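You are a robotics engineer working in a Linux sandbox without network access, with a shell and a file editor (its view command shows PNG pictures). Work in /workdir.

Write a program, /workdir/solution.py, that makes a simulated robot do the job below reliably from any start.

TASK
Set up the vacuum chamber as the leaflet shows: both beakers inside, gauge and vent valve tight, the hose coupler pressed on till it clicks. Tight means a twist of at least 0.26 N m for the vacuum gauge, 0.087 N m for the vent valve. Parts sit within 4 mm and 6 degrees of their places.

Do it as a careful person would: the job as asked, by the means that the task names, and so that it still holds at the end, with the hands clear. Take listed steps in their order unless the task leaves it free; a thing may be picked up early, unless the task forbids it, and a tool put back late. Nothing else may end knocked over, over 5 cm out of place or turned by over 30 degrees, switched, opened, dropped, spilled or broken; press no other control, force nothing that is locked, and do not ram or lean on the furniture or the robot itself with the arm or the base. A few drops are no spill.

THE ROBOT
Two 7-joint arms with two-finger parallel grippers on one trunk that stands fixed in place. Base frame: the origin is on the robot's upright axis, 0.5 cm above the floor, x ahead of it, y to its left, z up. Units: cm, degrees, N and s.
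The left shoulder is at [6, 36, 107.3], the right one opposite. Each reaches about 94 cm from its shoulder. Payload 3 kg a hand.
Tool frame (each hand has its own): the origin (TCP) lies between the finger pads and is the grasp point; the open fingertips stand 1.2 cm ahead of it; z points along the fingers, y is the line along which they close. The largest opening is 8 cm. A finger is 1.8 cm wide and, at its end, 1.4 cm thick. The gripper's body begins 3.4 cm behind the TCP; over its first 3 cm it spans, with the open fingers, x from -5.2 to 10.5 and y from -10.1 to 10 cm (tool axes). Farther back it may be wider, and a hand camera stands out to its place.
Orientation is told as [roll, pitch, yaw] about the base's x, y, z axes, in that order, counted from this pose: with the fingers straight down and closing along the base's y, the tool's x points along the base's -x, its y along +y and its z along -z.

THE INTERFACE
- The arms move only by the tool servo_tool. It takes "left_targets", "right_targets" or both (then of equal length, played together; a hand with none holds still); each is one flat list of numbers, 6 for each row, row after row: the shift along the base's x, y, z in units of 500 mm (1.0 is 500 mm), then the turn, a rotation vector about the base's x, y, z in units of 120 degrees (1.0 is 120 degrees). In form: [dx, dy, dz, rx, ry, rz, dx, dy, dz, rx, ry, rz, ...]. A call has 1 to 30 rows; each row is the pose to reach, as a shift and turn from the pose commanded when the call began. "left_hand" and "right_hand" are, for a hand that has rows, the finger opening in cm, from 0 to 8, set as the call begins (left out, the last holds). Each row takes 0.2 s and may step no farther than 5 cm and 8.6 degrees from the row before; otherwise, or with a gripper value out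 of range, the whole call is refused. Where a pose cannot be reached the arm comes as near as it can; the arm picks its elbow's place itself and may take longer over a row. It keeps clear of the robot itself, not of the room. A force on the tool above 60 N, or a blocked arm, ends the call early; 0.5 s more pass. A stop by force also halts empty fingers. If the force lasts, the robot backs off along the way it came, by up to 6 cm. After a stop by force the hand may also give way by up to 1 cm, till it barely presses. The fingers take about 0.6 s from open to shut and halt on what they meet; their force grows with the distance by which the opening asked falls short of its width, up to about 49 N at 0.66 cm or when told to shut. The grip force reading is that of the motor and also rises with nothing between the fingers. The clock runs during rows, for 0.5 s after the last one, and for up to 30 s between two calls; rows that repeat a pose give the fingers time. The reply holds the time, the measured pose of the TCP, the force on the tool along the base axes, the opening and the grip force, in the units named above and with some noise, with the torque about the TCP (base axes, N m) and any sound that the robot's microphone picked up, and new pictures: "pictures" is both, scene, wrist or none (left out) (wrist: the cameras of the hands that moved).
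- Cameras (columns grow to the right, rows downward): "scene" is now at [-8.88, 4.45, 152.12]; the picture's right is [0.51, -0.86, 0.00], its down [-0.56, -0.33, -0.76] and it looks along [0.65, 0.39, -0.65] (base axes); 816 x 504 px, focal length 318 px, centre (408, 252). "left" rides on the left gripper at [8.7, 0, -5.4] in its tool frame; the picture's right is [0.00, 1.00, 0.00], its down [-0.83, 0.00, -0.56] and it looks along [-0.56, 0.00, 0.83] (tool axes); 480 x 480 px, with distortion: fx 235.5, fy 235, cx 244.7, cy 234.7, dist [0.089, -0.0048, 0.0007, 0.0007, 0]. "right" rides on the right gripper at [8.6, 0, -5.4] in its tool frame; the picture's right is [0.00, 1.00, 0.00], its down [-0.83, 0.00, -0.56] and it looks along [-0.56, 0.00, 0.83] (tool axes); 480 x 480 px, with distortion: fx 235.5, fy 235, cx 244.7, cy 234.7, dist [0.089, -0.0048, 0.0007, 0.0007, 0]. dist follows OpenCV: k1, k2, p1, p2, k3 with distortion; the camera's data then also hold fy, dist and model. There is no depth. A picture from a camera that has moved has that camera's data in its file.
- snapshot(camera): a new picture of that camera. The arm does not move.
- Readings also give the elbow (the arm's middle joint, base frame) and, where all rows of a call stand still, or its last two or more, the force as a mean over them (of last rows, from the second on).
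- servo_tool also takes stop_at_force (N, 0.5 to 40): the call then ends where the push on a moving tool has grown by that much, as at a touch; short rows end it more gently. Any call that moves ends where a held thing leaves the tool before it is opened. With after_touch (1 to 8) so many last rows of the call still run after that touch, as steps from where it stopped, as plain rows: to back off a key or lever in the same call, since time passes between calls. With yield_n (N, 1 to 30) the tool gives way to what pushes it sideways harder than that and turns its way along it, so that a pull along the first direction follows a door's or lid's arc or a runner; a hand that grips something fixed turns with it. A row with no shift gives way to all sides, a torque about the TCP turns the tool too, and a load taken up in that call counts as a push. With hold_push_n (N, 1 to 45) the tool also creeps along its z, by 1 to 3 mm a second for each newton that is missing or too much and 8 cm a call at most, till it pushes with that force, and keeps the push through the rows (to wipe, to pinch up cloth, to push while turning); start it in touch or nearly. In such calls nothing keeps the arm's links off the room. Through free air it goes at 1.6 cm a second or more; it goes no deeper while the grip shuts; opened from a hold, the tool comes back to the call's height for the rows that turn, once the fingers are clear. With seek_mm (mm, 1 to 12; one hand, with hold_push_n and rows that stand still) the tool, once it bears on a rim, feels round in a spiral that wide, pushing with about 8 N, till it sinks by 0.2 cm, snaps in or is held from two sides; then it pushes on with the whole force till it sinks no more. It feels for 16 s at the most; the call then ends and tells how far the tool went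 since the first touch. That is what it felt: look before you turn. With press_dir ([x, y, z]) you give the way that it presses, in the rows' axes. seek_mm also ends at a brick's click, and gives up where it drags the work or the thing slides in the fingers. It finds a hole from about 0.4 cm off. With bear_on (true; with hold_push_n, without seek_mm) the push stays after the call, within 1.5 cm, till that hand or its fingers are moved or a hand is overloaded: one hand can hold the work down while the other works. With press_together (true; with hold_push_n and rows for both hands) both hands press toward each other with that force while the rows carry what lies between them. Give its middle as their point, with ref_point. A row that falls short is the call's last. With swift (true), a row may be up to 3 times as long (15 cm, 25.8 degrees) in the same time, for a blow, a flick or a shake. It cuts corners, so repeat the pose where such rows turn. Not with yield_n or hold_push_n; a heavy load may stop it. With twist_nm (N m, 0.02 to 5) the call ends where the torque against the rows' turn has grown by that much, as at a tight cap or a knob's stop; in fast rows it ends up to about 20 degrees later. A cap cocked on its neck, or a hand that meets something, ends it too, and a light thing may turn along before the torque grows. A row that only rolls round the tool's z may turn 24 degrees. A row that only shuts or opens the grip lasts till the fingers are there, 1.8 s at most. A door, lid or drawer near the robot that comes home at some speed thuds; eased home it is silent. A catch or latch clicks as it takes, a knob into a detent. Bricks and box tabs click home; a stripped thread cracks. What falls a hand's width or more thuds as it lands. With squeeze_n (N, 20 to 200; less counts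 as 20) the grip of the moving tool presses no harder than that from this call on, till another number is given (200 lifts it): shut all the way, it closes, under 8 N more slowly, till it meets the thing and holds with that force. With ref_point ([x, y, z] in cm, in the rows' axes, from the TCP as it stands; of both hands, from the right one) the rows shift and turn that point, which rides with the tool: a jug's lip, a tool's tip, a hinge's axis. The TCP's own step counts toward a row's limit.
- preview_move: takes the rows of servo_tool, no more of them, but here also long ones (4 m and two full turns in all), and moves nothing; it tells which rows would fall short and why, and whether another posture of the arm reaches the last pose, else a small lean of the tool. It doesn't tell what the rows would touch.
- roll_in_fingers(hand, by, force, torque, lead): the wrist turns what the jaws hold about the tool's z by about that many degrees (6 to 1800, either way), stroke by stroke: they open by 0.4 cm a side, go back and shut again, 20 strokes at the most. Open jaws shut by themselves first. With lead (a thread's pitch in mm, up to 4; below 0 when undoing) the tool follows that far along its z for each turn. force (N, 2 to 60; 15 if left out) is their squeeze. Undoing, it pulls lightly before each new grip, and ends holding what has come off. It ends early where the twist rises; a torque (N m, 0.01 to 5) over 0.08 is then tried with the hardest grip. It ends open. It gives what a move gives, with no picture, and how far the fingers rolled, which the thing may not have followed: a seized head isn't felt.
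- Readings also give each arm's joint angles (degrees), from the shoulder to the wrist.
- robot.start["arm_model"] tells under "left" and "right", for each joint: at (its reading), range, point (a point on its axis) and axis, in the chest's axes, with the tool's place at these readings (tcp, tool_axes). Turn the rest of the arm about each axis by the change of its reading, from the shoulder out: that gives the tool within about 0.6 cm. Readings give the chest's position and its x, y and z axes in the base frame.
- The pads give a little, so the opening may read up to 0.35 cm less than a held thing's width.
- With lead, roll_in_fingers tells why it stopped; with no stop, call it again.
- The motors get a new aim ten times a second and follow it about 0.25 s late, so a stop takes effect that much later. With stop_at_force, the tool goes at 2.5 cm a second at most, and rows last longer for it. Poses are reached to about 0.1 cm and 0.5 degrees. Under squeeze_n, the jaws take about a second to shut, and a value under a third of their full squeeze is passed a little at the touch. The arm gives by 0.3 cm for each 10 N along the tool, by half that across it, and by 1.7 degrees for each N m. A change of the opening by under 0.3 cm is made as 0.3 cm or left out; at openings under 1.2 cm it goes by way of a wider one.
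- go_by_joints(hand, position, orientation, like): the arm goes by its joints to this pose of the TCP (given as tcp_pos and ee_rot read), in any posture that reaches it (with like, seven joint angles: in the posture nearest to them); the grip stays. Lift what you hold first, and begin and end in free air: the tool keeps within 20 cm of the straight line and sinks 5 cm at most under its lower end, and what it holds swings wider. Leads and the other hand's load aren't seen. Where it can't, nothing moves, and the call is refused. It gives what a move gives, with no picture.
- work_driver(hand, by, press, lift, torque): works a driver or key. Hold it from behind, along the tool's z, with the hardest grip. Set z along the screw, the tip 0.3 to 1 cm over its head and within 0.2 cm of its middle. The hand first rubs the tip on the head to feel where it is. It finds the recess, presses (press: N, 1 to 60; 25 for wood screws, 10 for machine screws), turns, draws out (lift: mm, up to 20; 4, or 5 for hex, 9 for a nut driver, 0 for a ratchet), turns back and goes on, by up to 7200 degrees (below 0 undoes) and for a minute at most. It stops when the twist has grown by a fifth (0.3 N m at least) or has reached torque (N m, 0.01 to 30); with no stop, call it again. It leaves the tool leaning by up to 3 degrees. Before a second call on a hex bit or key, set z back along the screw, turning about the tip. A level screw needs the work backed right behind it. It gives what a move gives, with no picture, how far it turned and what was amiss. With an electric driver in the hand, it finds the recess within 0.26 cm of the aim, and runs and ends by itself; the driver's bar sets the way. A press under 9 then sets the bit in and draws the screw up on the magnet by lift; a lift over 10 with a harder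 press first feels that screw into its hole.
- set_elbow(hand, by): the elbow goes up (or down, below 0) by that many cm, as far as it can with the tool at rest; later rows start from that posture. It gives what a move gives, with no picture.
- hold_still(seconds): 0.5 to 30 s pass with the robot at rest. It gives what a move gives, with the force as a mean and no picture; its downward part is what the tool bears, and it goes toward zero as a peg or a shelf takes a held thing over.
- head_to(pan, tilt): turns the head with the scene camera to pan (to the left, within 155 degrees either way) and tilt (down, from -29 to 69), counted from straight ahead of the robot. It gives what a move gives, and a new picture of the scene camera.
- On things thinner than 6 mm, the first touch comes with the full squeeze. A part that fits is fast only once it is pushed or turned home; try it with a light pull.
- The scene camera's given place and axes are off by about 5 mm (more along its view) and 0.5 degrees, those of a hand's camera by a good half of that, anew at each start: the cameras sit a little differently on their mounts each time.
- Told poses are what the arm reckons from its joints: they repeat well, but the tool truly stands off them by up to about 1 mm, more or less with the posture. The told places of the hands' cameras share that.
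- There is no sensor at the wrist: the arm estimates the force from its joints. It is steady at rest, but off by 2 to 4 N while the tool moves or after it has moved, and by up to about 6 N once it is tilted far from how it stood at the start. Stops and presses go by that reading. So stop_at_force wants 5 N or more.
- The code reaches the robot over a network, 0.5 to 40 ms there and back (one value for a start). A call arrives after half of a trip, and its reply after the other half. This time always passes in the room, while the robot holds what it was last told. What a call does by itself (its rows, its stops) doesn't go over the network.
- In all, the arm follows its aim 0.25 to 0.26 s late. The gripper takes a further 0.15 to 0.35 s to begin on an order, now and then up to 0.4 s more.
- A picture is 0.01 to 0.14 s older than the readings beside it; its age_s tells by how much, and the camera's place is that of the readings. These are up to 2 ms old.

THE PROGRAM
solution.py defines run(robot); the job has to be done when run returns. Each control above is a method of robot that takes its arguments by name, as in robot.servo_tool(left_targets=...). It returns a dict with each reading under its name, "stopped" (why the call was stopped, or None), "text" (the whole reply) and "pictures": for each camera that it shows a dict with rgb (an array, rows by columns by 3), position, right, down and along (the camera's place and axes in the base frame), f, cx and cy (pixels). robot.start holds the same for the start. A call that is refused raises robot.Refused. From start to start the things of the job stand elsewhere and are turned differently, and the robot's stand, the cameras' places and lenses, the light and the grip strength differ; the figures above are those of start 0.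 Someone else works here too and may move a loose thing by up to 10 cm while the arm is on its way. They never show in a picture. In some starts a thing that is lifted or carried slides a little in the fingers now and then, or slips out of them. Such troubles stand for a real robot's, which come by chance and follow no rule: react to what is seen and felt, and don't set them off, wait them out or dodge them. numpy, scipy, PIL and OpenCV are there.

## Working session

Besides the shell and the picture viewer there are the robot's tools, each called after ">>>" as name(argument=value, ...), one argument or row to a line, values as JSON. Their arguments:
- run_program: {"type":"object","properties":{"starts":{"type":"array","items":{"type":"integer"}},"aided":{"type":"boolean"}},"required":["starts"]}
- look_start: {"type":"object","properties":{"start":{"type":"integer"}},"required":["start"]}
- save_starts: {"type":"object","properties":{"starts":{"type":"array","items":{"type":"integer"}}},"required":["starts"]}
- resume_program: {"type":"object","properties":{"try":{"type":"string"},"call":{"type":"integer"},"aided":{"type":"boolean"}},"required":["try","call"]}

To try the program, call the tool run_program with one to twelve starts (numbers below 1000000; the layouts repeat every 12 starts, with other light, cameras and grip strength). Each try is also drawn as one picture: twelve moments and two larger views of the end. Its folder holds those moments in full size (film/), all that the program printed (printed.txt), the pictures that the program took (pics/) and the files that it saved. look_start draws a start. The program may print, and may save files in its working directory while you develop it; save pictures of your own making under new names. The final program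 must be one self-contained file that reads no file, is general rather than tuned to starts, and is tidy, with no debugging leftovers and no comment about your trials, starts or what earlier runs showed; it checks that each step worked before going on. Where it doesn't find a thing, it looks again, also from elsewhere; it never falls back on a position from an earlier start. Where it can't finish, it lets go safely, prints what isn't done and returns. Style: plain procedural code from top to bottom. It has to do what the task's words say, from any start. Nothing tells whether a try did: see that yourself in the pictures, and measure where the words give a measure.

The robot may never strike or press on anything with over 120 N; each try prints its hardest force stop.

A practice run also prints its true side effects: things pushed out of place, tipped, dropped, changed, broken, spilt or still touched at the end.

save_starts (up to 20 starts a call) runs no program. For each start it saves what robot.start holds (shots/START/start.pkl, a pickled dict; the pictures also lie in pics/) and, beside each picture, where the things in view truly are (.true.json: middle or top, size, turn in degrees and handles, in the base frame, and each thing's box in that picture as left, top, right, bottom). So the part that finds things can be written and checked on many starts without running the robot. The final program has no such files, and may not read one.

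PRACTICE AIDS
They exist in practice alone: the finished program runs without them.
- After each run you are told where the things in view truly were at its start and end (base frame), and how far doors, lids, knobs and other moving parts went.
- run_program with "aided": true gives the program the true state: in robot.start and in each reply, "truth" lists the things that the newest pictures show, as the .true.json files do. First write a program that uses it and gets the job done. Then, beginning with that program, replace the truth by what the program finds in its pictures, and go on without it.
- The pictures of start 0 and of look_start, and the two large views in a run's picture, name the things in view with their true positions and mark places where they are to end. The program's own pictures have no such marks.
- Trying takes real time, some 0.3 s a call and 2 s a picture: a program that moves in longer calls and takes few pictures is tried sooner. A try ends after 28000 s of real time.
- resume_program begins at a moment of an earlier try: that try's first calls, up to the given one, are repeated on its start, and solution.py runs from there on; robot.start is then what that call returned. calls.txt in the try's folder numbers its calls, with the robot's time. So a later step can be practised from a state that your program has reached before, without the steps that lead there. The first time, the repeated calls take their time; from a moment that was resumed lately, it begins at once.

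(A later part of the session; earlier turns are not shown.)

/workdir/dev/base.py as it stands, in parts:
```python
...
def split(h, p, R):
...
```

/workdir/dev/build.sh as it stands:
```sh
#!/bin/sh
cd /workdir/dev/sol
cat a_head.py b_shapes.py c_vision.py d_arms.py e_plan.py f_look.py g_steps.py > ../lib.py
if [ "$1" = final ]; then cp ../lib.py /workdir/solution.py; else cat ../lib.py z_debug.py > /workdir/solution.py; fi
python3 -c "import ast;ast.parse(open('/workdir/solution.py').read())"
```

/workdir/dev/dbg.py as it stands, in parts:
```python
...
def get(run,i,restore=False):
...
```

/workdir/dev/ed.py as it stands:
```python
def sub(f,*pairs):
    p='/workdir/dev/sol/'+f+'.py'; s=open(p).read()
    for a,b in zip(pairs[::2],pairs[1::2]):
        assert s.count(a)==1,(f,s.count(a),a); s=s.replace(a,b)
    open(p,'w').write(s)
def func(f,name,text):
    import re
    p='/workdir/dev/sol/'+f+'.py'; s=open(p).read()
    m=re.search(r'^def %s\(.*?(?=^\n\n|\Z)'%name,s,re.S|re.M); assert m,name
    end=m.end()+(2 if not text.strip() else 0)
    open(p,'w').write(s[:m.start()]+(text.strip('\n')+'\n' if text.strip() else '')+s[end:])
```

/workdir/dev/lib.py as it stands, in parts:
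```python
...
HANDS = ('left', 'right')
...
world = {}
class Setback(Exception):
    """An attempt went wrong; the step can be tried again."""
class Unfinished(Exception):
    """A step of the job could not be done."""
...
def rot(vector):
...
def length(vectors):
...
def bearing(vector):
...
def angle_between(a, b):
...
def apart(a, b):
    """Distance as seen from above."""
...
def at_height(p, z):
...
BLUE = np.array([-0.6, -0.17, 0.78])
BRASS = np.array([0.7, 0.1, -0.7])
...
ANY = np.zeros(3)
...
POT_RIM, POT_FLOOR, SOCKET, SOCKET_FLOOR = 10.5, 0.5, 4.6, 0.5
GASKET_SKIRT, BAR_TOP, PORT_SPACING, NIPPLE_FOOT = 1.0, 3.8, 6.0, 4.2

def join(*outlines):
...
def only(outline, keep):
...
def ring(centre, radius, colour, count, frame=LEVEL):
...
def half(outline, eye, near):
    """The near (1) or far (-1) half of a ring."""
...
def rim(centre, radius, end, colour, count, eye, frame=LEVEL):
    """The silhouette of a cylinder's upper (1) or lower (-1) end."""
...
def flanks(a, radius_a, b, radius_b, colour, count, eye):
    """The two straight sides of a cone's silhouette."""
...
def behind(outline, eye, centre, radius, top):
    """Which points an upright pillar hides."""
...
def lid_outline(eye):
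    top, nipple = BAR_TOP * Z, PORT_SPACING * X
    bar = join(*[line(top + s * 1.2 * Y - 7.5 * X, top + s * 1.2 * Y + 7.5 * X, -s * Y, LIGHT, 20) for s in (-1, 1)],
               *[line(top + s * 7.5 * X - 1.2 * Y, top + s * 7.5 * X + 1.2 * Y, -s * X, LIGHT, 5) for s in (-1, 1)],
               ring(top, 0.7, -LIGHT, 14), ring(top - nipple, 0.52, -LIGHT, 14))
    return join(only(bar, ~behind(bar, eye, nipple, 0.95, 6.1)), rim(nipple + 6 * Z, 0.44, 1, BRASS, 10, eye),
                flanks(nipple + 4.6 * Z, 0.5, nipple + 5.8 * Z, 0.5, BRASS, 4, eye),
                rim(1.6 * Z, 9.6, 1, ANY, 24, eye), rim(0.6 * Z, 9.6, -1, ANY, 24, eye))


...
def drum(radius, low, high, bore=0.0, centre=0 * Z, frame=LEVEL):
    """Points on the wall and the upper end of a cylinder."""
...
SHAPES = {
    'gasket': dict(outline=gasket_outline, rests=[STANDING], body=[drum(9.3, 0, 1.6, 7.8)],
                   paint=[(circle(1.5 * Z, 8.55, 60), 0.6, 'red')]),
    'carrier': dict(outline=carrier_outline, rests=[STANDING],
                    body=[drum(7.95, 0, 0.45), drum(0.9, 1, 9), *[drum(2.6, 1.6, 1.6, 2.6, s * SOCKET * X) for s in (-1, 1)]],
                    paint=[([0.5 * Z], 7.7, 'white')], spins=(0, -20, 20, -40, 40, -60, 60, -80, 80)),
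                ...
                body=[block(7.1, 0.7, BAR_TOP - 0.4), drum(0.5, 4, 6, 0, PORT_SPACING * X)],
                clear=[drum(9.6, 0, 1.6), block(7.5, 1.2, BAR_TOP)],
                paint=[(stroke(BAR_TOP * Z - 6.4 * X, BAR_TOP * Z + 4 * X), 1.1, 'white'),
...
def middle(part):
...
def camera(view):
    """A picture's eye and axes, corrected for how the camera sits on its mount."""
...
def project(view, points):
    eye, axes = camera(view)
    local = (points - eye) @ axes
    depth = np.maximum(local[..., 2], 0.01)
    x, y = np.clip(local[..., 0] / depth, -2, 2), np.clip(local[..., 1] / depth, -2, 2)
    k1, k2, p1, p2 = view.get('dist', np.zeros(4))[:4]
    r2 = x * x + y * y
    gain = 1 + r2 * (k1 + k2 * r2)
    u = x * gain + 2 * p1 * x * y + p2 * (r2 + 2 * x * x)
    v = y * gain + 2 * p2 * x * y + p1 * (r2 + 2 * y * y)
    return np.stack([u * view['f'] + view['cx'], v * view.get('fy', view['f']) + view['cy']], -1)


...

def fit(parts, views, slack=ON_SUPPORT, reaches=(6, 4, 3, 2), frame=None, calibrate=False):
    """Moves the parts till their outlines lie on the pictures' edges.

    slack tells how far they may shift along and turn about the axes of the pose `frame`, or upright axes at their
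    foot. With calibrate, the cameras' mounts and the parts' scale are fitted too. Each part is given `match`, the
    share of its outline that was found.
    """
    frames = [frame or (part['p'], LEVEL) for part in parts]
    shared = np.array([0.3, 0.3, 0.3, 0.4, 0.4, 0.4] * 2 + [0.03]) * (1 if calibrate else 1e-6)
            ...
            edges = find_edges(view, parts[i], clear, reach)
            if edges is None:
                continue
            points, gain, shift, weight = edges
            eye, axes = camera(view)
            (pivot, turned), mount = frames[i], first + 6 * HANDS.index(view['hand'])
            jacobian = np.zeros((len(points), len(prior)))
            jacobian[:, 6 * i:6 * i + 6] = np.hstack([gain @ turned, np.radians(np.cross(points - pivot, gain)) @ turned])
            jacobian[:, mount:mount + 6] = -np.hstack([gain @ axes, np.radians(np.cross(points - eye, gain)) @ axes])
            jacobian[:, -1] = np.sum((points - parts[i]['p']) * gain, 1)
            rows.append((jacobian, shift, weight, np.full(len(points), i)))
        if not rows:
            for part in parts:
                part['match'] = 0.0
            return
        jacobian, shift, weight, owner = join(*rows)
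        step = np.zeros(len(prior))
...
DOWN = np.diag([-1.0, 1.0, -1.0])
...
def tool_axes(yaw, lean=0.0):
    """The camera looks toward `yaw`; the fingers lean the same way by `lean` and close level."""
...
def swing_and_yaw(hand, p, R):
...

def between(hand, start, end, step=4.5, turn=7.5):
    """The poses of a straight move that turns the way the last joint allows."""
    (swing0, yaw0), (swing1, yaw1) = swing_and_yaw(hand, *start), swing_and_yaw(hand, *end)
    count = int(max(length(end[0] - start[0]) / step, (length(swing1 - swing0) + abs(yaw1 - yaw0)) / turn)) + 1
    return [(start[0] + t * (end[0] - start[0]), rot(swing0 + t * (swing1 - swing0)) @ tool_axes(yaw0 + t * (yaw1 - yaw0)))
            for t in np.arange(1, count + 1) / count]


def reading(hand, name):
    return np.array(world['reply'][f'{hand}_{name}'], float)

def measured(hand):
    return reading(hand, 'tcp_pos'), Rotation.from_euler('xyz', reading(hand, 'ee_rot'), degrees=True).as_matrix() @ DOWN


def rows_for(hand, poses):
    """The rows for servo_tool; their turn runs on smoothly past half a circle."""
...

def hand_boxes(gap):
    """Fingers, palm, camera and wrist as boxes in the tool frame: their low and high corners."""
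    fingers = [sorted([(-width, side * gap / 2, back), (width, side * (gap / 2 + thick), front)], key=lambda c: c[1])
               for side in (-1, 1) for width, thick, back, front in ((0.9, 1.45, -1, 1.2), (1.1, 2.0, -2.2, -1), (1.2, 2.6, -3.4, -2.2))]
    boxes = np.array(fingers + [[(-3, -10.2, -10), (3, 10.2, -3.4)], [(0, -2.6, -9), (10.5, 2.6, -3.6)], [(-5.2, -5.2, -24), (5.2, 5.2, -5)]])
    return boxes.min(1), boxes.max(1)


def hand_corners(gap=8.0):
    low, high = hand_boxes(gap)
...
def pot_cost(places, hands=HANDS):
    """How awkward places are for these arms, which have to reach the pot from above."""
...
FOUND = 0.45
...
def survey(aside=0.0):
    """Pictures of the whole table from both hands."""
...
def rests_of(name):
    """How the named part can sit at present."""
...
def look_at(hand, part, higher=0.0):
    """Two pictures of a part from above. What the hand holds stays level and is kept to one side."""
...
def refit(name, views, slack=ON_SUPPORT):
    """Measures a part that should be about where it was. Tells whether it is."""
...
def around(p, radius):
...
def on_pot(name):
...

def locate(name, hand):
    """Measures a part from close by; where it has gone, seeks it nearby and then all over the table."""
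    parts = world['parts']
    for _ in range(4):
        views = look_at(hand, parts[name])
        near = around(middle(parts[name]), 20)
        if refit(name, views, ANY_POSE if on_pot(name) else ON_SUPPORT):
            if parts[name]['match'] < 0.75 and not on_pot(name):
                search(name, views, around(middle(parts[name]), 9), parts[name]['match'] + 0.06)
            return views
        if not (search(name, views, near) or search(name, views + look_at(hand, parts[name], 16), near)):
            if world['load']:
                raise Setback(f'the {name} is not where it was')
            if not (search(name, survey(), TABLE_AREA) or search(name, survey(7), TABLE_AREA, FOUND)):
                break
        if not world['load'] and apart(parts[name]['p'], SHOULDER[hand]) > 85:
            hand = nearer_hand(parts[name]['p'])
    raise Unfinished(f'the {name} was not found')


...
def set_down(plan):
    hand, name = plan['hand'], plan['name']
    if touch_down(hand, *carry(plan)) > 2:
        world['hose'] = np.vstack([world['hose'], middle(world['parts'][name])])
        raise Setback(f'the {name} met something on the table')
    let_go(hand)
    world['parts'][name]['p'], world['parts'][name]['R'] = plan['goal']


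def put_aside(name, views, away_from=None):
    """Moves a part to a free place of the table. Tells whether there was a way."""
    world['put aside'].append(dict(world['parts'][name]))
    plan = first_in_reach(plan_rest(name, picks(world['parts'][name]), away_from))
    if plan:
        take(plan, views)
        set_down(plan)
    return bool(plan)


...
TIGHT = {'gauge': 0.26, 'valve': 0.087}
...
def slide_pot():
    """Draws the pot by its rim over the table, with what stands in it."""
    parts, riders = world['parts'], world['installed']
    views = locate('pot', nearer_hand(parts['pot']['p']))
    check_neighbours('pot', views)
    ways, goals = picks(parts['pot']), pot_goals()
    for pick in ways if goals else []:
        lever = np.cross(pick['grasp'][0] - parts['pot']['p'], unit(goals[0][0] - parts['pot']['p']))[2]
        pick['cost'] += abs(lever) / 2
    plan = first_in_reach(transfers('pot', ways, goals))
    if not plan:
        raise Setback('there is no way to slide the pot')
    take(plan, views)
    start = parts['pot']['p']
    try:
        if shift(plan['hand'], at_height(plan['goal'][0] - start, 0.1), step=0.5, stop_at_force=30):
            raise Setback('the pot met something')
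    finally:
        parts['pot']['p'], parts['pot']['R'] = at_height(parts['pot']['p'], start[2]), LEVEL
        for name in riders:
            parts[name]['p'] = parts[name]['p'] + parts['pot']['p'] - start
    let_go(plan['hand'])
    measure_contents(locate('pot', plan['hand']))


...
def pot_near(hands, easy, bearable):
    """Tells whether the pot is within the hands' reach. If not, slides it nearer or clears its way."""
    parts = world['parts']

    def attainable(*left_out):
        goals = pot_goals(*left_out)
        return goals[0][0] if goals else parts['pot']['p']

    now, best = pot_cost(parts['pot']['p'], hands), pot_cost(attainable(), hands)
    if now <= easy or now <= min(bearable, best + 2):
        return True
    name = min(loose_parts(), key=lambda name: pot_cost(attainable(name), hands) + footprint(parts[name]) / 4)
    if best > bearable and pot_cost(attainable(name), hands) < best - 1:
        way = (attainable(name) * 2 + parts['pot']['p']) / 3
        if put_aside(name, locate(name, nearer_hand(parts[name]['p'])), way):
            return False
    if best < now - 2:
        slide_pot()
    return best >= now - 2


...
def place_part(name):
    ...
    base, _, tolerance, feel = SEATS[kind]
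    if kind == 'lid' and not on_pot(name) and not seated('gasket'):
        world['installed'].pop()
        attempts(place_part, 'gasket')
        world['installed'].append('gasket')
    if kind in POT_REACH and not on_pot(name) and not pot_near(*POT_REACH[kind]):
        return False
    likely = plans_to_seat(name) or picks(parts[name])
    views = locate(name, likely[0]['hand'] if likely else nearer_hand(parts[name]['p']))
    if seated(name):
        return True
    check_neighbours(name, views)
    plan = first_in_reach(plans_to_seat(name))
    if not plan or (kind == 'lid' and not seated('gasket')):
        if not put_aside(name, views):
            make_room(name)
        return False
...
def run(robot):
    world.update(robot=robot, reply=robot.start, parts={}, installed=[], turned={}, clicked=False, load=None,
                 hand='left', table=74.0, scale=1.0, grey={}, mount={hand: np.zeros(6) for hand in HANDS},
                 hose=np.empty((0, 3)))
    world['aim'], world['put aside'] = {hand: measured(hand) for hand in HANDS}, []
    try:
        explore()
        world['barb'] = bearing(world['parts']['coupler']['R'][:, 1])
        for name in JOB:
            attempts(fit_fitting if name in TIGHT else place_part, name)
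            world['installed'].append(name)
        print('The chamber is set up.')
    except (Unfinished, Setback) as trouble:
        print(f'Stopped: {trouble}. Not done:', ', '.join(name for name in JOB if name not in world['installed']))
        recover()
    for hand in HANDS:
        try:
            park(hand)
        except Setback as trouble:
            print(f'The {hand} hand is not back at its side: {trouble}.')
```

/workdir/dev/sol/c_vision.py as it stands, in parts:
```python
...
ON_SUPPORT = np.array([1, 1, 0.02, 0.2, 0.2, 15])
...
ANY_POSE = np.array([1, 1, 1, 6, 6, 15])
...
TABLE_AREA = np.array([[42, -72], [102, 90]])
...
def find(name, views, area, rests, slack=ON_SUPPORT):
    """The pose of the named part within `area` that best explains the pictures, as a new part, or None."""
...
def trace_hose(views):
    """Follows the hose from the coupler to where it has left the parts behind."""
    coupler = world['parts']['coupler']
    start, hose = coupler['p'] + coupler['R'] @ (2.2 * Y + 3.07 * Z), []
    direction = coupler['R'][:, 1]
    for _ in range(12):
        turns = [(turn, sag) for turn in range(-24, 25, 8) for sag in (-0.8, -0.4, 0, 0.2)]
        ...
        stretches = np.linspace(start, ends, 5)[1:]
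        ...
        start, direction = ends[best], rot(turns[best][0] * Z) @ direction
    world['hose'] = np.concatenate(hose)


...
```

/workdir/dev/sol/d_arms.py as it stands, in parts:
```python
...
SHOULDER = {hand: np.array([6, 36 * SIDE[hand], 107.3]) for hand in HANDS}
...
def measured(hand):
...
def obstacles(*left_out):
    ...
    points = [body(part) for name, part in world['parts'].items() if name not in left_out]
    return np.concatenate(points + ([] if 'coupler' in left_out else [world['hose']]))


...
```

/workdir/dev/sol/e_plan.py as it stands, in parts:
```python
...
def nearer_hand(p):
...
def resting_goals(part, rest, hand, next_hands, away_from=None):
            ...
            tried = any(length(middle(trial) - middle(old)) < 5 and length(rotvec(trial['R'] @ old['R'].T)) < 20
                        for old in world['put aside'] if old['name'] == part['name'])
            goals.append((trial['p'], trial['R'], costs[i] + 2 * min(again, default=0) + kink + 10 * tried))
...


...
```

View /workdir/pics/m1.png

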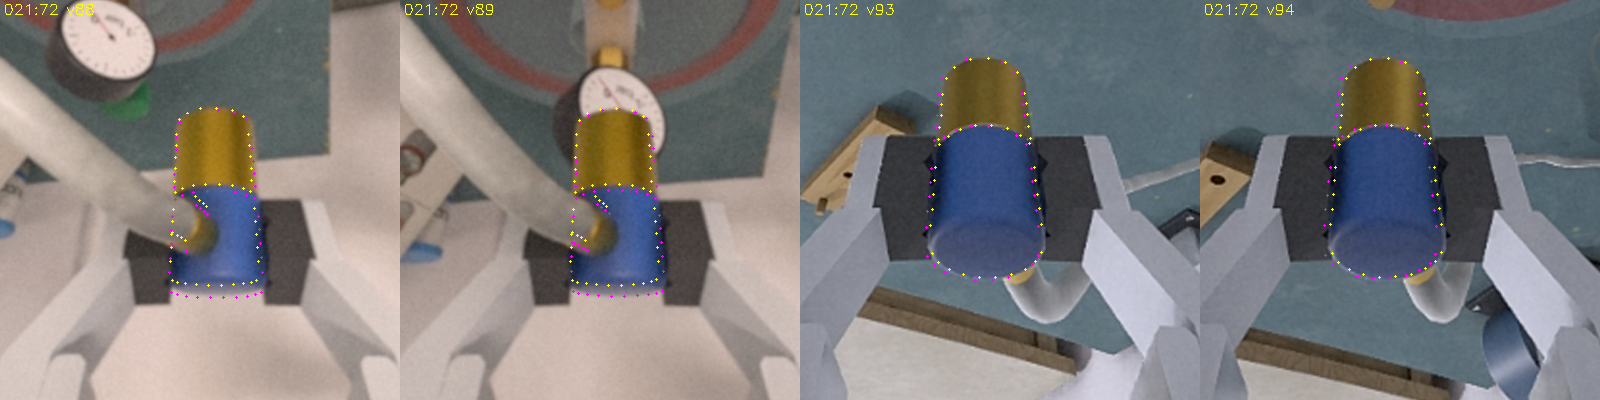

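View /workdir/pics/m.png

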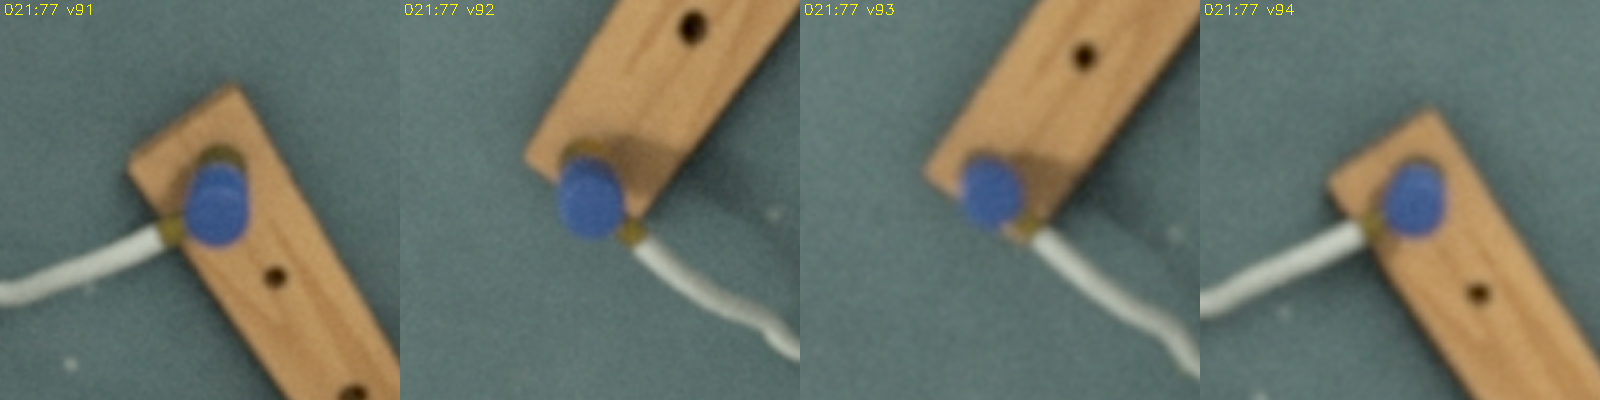

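```bash
cd /workdir/dev && python3 - <<'E'
from ed import *
func('b_shapes','coupler_outline','''
def coupler_outline(eye):
    barb = flanks(3.07 * Z + 1.2 * Y, 0.42, 3.07 * Z + 2.1 * Y, 0.42, BRASS, 4, eye)
    top_glints = 75 < angle_between(eye - 4 * Z, Z) < 90
    return join(only(rim(4 * Z, 1.0, 1, BLUE, 20, eye), not top_glints), half(ring(2.15 * Z, 1.05, BLUE, 20), eye, 1),
                flanks(2.3 * Z, 1.03, 3.8 * Z, 1.03, BLUE, 5, eye), flanks(0.2 * Z, 1.02, 1.9 * Z, 1.02, ANY, 5, eye),
                rim(0.03 * Z, 1.0, -1, ANY, 14, eye), only(barb, ~behind(barb, eye, 0 * Z, 1.1, 4)))
''')
E
./build.sh; cat hb.py; python3 - <<'E'
from dbg import *
vs=[get('021:77',i,i==91) for i in (91,92,93,94)]
for name in ['coupler']:
  for rise in (0.7,2,3.5):
    for k,(R,h) in enumerate(SHAPES[name]['rests']):
        t=time.time()
        f=find(name,vs,around(middle(world['parts'][name]),12),[(R,h+rise)],ANY_POSE)
        print(rise,k,f and (f['p']+f['R']@(2*Z+.6*Y),int(bearing(f['R'][:,0])),int(angle_between(f['R'][:,2],Z)),round(f['match'],2)),round(time.time()-t,1))
E
```

```text
from bench import *
import dbg
R=defaultdict(list)
for d in sorted(glob.glob('../runs/%s_start*'%sys.argv[1])):
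    run=sys.argv[1]+':'+d.split('start')[1]; prev=None
    for i in range(14,len(raw(run))):
        r=raw(run)[i]; w=pickle.loads(r['world']); load=w['load'] and w['load'][0]
        if load:
            v=get(run,i,True)
            if load!=prev: hold=w['load'][1]
            part=world['parts'][load]; part['p'],part['R']=compose((r['p'],r['R']),hold); world['load']=load,hold
            e0,t=err(part,r); t0=angle_between(part['R'][:,2],Z)
            try: measure_load(v)
            except Setback: print(run,i,load,'FAIL')
            new=world['parts'][load]; hold=world['load'][1]; e,t=err(new,r)
            if e is not None:
                dt=t['tilt']-angle_between(new['R'][:,2],Z); R[part['kind']].append((np.hypot(*e0[:2]),np.hypot(*e[:2]),abs(e[2]),abs(dt),new['match']))
                if np.hypot(*e[:2])>.22 or abs(e[2])>.22 or abs(dt)>2.5: print(run,i,part['kind'],'before',e0@r['R'],'after',e@r['R'],'tilt %.0f>%.0f true %d'%(t0,t['tilt']-dt,t['tilt']),'m%d'%(100*new['match']))
        prev=load
    dbg._C.clear()
for k,A in R.items(): print(k,len(A),'med',np.median(A,0),'90',np.percentile(A,90,0),'min m %.2f'%np.min(A,0)[-1])
0.7 0 (array([ 65.64, -41.5 ,  79.5 ]), -102, 4, np.float64(0.78)) 0.1
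0.7 1 (array([ 66.28, -41.27,  76.63]), -32, 89, np.float64(0.22)) 0.2
0.7 2 (array([ 66.03, -42.15,  75.6 ]), -169, 90, np.float64(0.34)) 0.2
2 0 (array([ 65.65, -41.49,  79.54]), -101, 3, np.float64(0.79)) 0.1
2 1 (array([ 66.18, -42.16,  80.08]), -85, 89, np.float64(0.36)) 0.2
2 2 (array([ 66.53, -40.22,  78.61]), -111, 87, np.float64(0.27)) 0.2
3.5 0 (array([ 65.64, -41.5 ,  79.52]), -102, 3, np.float64(0.8)) 0.1
3.5 1 (array([ 66.16, -42.16,  80.12]), 75, 90, np.float64(0.37)) 0.2
3.5 2 (array([ 63.99, -41.33,  80.3 ]), 29, 83, np.float64(0.42)) 0.2
```

```bash
cd /workdir/dev && python3 - <<'E'
from ed import *
func('f_look','search','''
def search(name, views, area, least=FOUND + 0.05, perched=False):
    """Seeks a part in the pictures; if perched, on top of other parts. What is installed moves with the pot."""
    parts, stack, rests = world['parts'], ['pot'] + world['installed'], rests_of(name)
    if perched:
        lid_top = (parts['lid']['p'][2] - world['table']) / world['scale'] + LID_TOP
        rests = [(R, height + rise) for R, height in rests for rise in (0.5, 2.5, lid_top)]
    found = find(name, views, area, rests, ANY_POSE if perched else ON_SUPPORT)
    if not found or found['match'] < least:
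        return False
    moved = at_height(found['p'] - parts[name]['p'], 0)
    for other in stack if name in stack else []:
        parts[other]['p'] = parts[other]['p'] + moved
    parts[name] = found
    return True


def search_nearby(name, hand, views):
    near = around(middle(world['parts'][name]), 20)
    if search(name, views, near):
        return True
    views = views + look_at(hand, world['parts'][name], 16)
    return search(name, views, near) or search(name, views, near, FOUND + 0.15, perched=True)


def search_table(name):
    if search(name, survey(), TABLE_AREA):
        return True
    views = survey(7)
    return search(name, views, TABLE_AREA, FOUND) or search(name, views, TABLE_AREA, FOUND + 0.1, perched=True)
''')
func('f_look','locate','''
def locate(name, hand):
    """Measures a part from close by; where it has gone, seeks it nearby and then all over the table."""
    parts = world['parts']
    for _ in range(4):
        views = look_at(hand, parts[name])
        if refit(name, views, ANY_POSE if on_pot(name) else ON_SUPPORT):
            if parts[name]['match'] < 0.75 and not on_pot(name):
                search(name, views, around(middle(parts[name]), 9), parts[name]['match'] + 0.06)
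            return views
        if not search_nearby(name, hand, views):
            if world['load']:
                raise Setback(f'the {name} is not where it was')
            if not search_table(name):
                break
        if not world['load'] and apart(parts[name]['p'], SHOULDER[hand]) > 85:
            hand = nearer_hand(parts[name]['p'])
    raise Unfinished(f'the {name} was not found')
''')
sub('b_shapes','GASKET_SKIRT, BAR_TOP, PORT_SPACING, NIPPLE_FOOT = 1.0, 3.8, 6.0, 4.2','GASKET_SKIRT, LID_TOP, BAR_TOP, PORT_SPACING, NIPPLE_FOOT = 1.0, 1.6, 3.8, 6.0, 4.2',
 'rim(1.6 * Z, 9.6, 1, ANY, 24, eye)','rim(LID_TOP * Z, 9.6, 1, ANY, 24, eye)','drum(9.6, 0, 1.6)','drum(9.6, 0, LID_TOP)')
sub('d_arms',"""    return np.concatenate(points + ([] if 'coupler' in left_out else [world['hose']]))""",
"""    return np.vstack(points + world['blocked'] + ([] if 'coupler' in left_out else world['hose']))""")
sub('c_vision',"world['hose'] = np.concatenate(hose)","world['hose'] = hose")
sub('g_steps',"world['hose'] = np.vstack([world['hose'], middle(world['parts'][name])])","world['blocked'].append(middle(world['parts'][name]))",
"""                 hose=np.empty((0, 3)))
    world['aim'], world['put aside'] = {hand: measured(hand) for hand in HANDS}, []""","""                 hose=[], blocked=[], left_behind=[])
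    world['aim'] = {hand: measured(hand) for hand in HANDS}""",
"world['put aside'].append","world['left_behind'].append")
sub('e_plan',"world['put aside']","world['left_behind']")
E
sed -i 's/left_behind/awkward/g' sol/*.py; ./build.sh; awk 'length>120{print FILENAME":"FNR": "$0}' sol/[a-g]*.py
```

```text
sol/b_shapes.py:197:                     body=[drum(7.95, 0, 0.45), drum(0.9, 1, 9), *[drum(2.6, 1.6, 1.6, 2.6, s * SOCKET * X) for s in (-1, 1)]],
sol/c_vision.py:45:     solids = [[(x, side * (gap / 2 + y), z) for width, across, z in sections[i:i + 2] for x in (-width, width) for y in across]
sol/c_vision.py:60:     columns, rows = np.moveaxis(np.clip(np.round(pixels), 0, np.subtract(view['free'].shape[::-1], 1)).astype(int), -1, 0)
sol/c_vision.py:141:             jacobian[:, 6 * i:6 * i + 6] = np.hstack([gain @ turned, np.radians(np.cross(points - pivot, gain)) @ turned])
sol/c_vision.py:171:     return np.log(10 + np.maximum(pixels, 0)) @ np.array([[1 / 3, 1, -0.5], [1 / 3, 0, 1], [1 / 3, -1, -0.5]], np.float32)
sol/c_vision.py:175:     points = np.array([(1.0, side * (view['gap'] / 2 + y), z) for side in (-1, 1) for y, z in ((1.2, -1.6), (1.5, -2.2), (1.8, -2.6))])
sol/d_arms.py:28:     return [(start[0] + t * (end[0] - start[0]), rot(swing0 + t * (swing1 - swing0)) @ tool_axes(yaw0 + t * (yaw1 - yaw0)))
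sol/d_arms.py:37:     return reading(hand, 'tcp_pos'), Rotation.from_euler('xyz', reading(hand, 'ee_rot'), degrees=True).as_matrix() @ DOWN
sol/d_arms.py:106:                for side in (-1, 1) for width, thick, back, front in ((0.9, 1.45, -1, 1.2), (1.1, 2.0, -2.2, -1), (1.2, 2.6, -3.4, -2.2))]
sol/d_arms.py:107:     boxes = np.array(fingers + [[(-3, -10.2, -10), (3, 10.2, -3.4)], [(0, -2.6, -9), (10.5, 2.6, -3.6)], [(-5.2, -5.2, -24), (5.2, 5.2, -5)]])
sol/d_arms.py:131:     return [(at_height(start[0], max(height, start[0][2])), start[1]), (at_height(end[0], max(height, end[0][2])), end[1]), end]
sol/e_plan.py:40:         slope = np.arccos(np.clip((fore ** 2 + stretch ** 2 - upper ** 2) / (2 * fore * stretch), -1, 1)) + np.radians(12.1)
sol/e_plan.py:204:     order = [i for i in np.argsort(costs)[:12] if np.isfinite(costs[i]) and pot_cost(places[i]) < pot_cost(pot['p']) - 1]
sol/g_steps.py:208:     return sideways < (0.35 if name in ('lid', *TIGHT) else 0.5) and -0.8 < above < 0.35 and angle_between(part['R'][:, 2], Z) < lean
sol/g_steps.py:285:     if freed[other] <= freed.get(name, 0) or not put_aside(other, locate(other, nearer_hand(parts[other]['p'])), parts[name]['p']):
```

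```bash
cd /workdir/dev && cp -r sol sol_bak21 && python3 - <<'E'
from ed import *
sub('b_shapes',"body=[drum(7.95, 0, 0.45), drum(0.9, 1, 9), *[drum(2.6, 1.6, 1.6, 2.6, s * SOCKET * X) for s in (-1, 1)]],",
"body=[drum(7.95, 0, 0.45), drum(0.9, 1, 9),\n                          *[drum(2.6, 1.6, 1.6, 2.6, side * SOCKET * X) for side in (-1, 1)]],")
sub('c_vision',"""    solids = [[(x, side * (gap / 2 + y), z) for width, across, z in sections[i:i + 2] for x in (-width, width) for y in across]
              for side in (-1, 1) for i in (0, 1)]
""","""    solids = [[(x, side * (gap / 2 + y), z) for width, across, z in ends for x in (-width, width) for y in across]
              for side in (-1, 1) for ends in (sections[:2], sections[1:])]
""",
"""    columns, rows = np.moveaxis(np.clip(np.round(pixels), 0, np.subtract(view['free'].shape[::-1], 1)).astype(int), -1, 0)
""","""    last = np.subtract(view['free'].shape[::-1], 1)
    columns, rows = np.moveaxis(np.clip(np.round(pixels), 0, last).astype(int), -1, 0)
""",
"""            eye, axes = camera(view)
            (pivot, turned), mount = frames[i], first + 6 * HANDS.index(view['hand'])
""","""            mount = first + 6 * HANDS.index(view['hand'])
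""",
"np.hstack([gain @ turned, np.radians(np.cross(points - pivot, gain)) @ turned])","pose_gains(points, gain, *frames[i])",
"-np.hstack([gain @ axes, np.radians(np.cross(points - eye, gain)) @ axes])","-pose_gains(points, gain, *camera(view))",
"def fit(parts,",'''def pose_gains(points, gain, pivot, axes):
    """How far the edges move for a cm along each of these axes and for a degree about it."""
    return np.hstack([gain @ axes, np.radians(np.cross(points - pivot, gain)) @ axes])


def fit(parts,''',
"""    return np.log(10 + np.maximum(pixels, 0)) @ np.array([[1 / 3, 1, -0.5], [1 / 3, 0, 1], [1 / 3, -1, -0.5]], np.float32)
""","""    mix = np.array([[1 / 3, 1, -0.5], [1 / 3, 0, 1], [1 / 3, -1, -0.5]], np.float32)
    return np.log(10 + np.maximum(pixels, 0)) @ mix
""",
"""    points = np.array([(1.0, side * (view['gap'] / 2 + y), z) for side in (-1, 1) for y, z in ((1.2, -1.6), (1.5, -2.2), (1.8, -2.6))])
""","""    spots = (1.2, -1.6), (1.5, -2.2), (1.8, -2.6)
    points = np.array([(1.0, side * (view['gap'] / 2 + y), z) for side in (-1, 1) for y, z in spots])
""")
func('d_arms','between','''
def between(hand, start, end, step=4.5, turn=7.5):
    """The poses of a straight move that turns the way the last joint allows."""
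    (swing0, yaw0), (swing1, yaw1) = swing_and_yaw(hand, *start), swing_and_yaw(hand, *end)
    way, swing, yaw = end[0] - start[0], swing1 - swing0, yaw1 - yaw0
    count = int(max(length(way) / step, (length(swing) + abs(yaw)) / turn)) + 1
    shares = np.arange(1, count + 1) / count
    return [(start[0] + t * way, rot(swing0 + t * swing) @ tool_axes(yaw0 + t * yaw)) for t in shares]
''')
func('d_arms','measured','''
def measured(hand):
    turn = Rotation.from_euler('xyz', reading(hand, 'ee_rot'), degrees=True)
    return reading(hand, 'tcp_pos'), turn.as_matrix() @ DOWN
''')
func('d_arms','hand_boxes','''
def hand_boxes(gap):
    """Fingers, palm, camera and wrist as boxes in the tool frame: their low and high corners."""
    sections = (0.9, 1.45, -1, 1.2), (1.1, 2.0, -2.2, -1), (1.2, 2.6, -3.4, -2.2)
    fingers = [[(-width, side * gap / 2, back), (width, side * (gap / 2 + thickness), front)]
               for side in (-1, 1) for width, thickness, back, front in sections]
    rest = [[(-3, -10.2, -10), (3, 10.2, -3.4)], [(0, -2.6, -9), (10.5, 2.6, -3.6)], [(-5.2, -5.2, -24), (5.2, 5.2, -5)]]
    return np.min(fingers + rest, 1), np.max(fingers + rest, 1)
''')
sub('d_arms',"""    rest = [[(-3, -10.2, -10), (3, 10.2, -3.4)], [(0, -2.6, -9), (10.5, 2.6, -3.6)], [(-5.2, -5.2, -24), (5.2, 5.2, -5)]]
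    return np.min(fingers + rest, 1), np.max(fingers + rest, 1)""","""    boxes = np.array(fingers + [[(-3, -10.2, -10), (3, 10.2, -3.4)], [(0, -2.6, -9), (10.5, 2.6, -3.6)],
                                [(-5.2, -5.2, -24), (5.2, 5.2, -5)]])
    return boxes.min(1), boxes.max(1)""",
"return [(at_height(start[0], max(height, start[0][2])), start[1]), (at_height(end[0], max(height, end[0][2])), end[1]), end]",
"return [(at_height(p, max(height, p[2])), R) for p, R in (start, end)] + [end]")
sub('e_plan',"""        slope = np.arccos(np.clip((fore ** 2 + stretch ** 2 - upper ** 2) / (2 * fore * stretch), -1, 1)) + np.radians(12.1)
""","""        cosine = (fore ** 2 + stretch ** 2 - upper ** 2) / (2 * fore * stretch)
        slope = np.arccos(np.clip(cosine, -1, 1)) + np.radians(12.1)
""",
"""    order = [i for i in np.argsort(costs)[:12] if np.isfinite(costs[i]) and pot_cost(places[i]) < pot_cost(pot['p']) - 1]
    return [(at_height(places[i], pot['p'][2]), pot['R'], costs[i]) for i in order]
""","""    better = np.isfinite(costs) & (pot_cost(places) < pot_cost(pot['p']) - 1)
    return [(at_height(places[i], pot['p'][2]), pot['R'], costs[i]) for i in np.argsort(costs)[:12] if better[i]]
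""")
sub('g_steps',"""    return sideways < (0.35 if name in ('lid', *TIGHT) else 0.5) and -0.8 < above < 0.35 and angle_between(part['R'][:, 2], Z) < lean
""","""    play = 0.35 if name in ('lid', *TIGHT) else 0.5
    return sideways < play and -0.8 < above < 0.35 and angle_between(part['R'][:, 2], Z) < lean
""".replace('play','leeway'),
"""    if freed[other] <= freed.get(name, 0) or not put_aside(other, locate(other, nearer_hand(parts[other]['p'])), parts[name]['p']):
""","""    if freed[other] <= freed.get(name, 0) or not put_aside(other, locate(other), parts[name]['p']):
""",
"views = locate('pot', nearer_hand(parts['pot']['p']))","views = locate('pot')",
"if put_aside(name, locate(name, nearer_hand(parts[name]['p'])), way):","if put_aside(name, locate(name), way):",
"views = locate(name, likely[0]['hand'] if likely else nearer_hand(parts[name]['p']))","views = locate(name, likely[0]['hand'] if likely else None)")
sub('f_look',"def locate(name, hand):","def locate(name, hand=None):","""    parts = world['parts']
    for _ in range(4):
        views = look_at""","""    parts = world['parts']
    hand = hand or nearer_hand(parts[name]['p'])
    for _ in range(4):
        views = look_at""")
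E
./build.sh; awk 'length>120{print FILENAME":"FNR": "$0}' sol/[a-g]*.py
cat > lint.py <<'E'
import ast,re,builtins
s=open('/workdir/dev/lib.py').read(); t=ast.parse(s)
top={}
for n in t.body:
    if isinstance(n,(ast.FunctionDef,ast.ClassDef)): top[n.name]=n
    elif isinstance(n,ast.Assign):
        for x in ast.walk(n.targets[0]):
            if isinstance(x,ast.Name): top[x.id]=n
    elif isinstance(n,(ast.Import,ast.ImportFrom)):
        for a in n.names: top[a.asname or a.name]=n
loads={x.id for x in ast.walk(t) if isinstance(x,ast.Name) and isinstance(x.ctx,ast.Load)}
print('unused top:',[k for k in top if k not in loads])
for n in t.body:
    if isinstance(n,ast.FunctionDef):
        st={x.id for x in ast.walk(n) if isinstance(x,ast.Name) and isinstance(x.ctx,ast.Store)}|{x.arg for x in ast.walk(n) if isinstance(x,ast.arg)}|{x.name for x in ast.walk(n) if isinstance(x,(ast.ExceptHandler,ast.FunctionDef)) and x.name and x is not n}
        ld={x.id for x in ast.walk(n) if isinstance(x,ast.Name) and isinstance(x.ctx,ast.Load)}
        if st-ld-{'_'}: print(n.name,'unused',st-ld-{'_'})
        und=ld-st-set(top)-set(dir(builtins))
        if und: print(n.name,'UNDEFINED',und)
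        if st&set(top): print(n.name,'shadows',st&set(top))
E
python3 lint.py
```

```text
unused top: ['run']
holder_outline shadows {'middle'}
gauge_outline shadows {'middle'}
make_view shadows {'picture'}
find_edges shadows {'shift', 'use'}
fit shadows {'shift'}
first_in_reach shadows {'carry'}
```

```bash
cd /workdir/dev && python3 - <<'E'
import re
def ren(f,fn,a,b):
    p='sol/'+f+'.py'; s=open(p).read()
    m=re.search(r'^def %s\(.*?(?=^\n\n|\Z)'%fn,s,re.S|re.M); body=m.group(0)
    parts=re.split(r'(""".*?""")',body,flags=re.S)
    parts=[x if x.startswith('"""') else re.sub(r'\b%s\b'%a,b,x) for x in parts]
    open(p,'w').write(s[:m.start()]+''.join(parts)+s[m.end():])
ren('b_shapes','holder_outline','middle','centre'); ren('b_shapes','gauge_outline','middle','centre')
ren('c_vision','make_view','picture','shot'); ren('c_vision','find_edges','shift','miss'); ren('c_vision','find_edges','use','keep'); ren('c_vision','fit','shift','miss')
ren('e_plan','first_in_reach','carry','onward')
E
./build.sh; python3 lint.py; awk 'length>120{print FILENAME":"FNR": "$0}' sol/[a-g]*.py; timeout 550 python3 hb.py 021
```

```text
unused top: ['run']
021:72 77 valve before [ 0.07 -0.01 -0.  ] after [ 0.31  0.03 -0.13] tilt 0>0 true 0 m64
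021:74 49 gasket before [ 0.24 -0.06  0.1 ] after [-0.04 -0.07  0.22] tilt 0>0 true 1 m73
021:75 86 valve before [-0.16  0.04 -0.09] after [ 0.02  0.03 -0.24] tilt 90>90 true 90 m79
021:76 51 gasket before [-0.03  0.05  0.29] after [-0.04  0.05  0.28] tilt 0>0 true 1 m71
021:76 64 gauge before [ 0.05 -0.11  0.03] after [ 0.07 -0.13 -0.23] tilt 90>82 true 90 m53
021:76 79 valve before [ 0.04 -0.06 -0.01] after [-0.49  0.01  0.48] tilt 90>88 true 90 m76
021:76 94 coupler before [ 0.17 -0.1   0.07] after [-0.   -0.08  0.24] tilt 0>0 true 1 m69
021:79 71 gauge before [ 0.09 -0.1  -0.15] after [-0.25 -0.09  0.2 ] tilt 90>90 true 90 m61
021:79 86 valve before [-0.   -0.11 -0.14] after [ 0.1  -0.1  -0.33] tilt 90>90 true 92 m75
021:83 66 gauge before [ 0.11  0.17 -0.14] after [ 0.05 -0.04 -0.  ] tilt 0>11 true 8 m71
021:83 67 gauge before [0.02 0.   0.02] after [0.02 0.   0.02] tilt 0>0 true 7 m71
carrier 24 med [0.06 0.06 0.09 0.19 0.88] 90 [0.13 0.11 0.14 0.51 0.9 ] min m 0.82
beaker 53 med [0.05 0.06 0.04 0.22 0.73] 90 [0.1  0.11 0.1  0.72 0.81] min m 0.63
gasket 24 med [0.06 0.04 0.08 0.28 0.74] 90 [0.56 0.09 0.21 0.88 0.76] min m 0.70
lid 24 med [0.06 0.07 0.03 0.15 0.85] 90 [0.09 0.13 0.06 0.34 0.9 ] min m 0.69
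gauge 35 med [0.08 0.09 0.05 0.67 0.74] 90 [0.17 0.17 0.1  1.66 0.84] min m 0.45
valve 32 med [0.1  0.1  0.04 0.32 0.74] 90 [0.16 0.17 0.21 1.73 0.82] min m 0.43
coupler 30 med [0.09 0.08 0.07 0.52 0.72] 90 [0.16 0.15 0.15 1.65 0.8 ] min m 0.59
```

>>> resume_program(
  try="021_start77",
  call=0,
  aided=true,
)

```text
refused: call: 1 to 583 in that try
```

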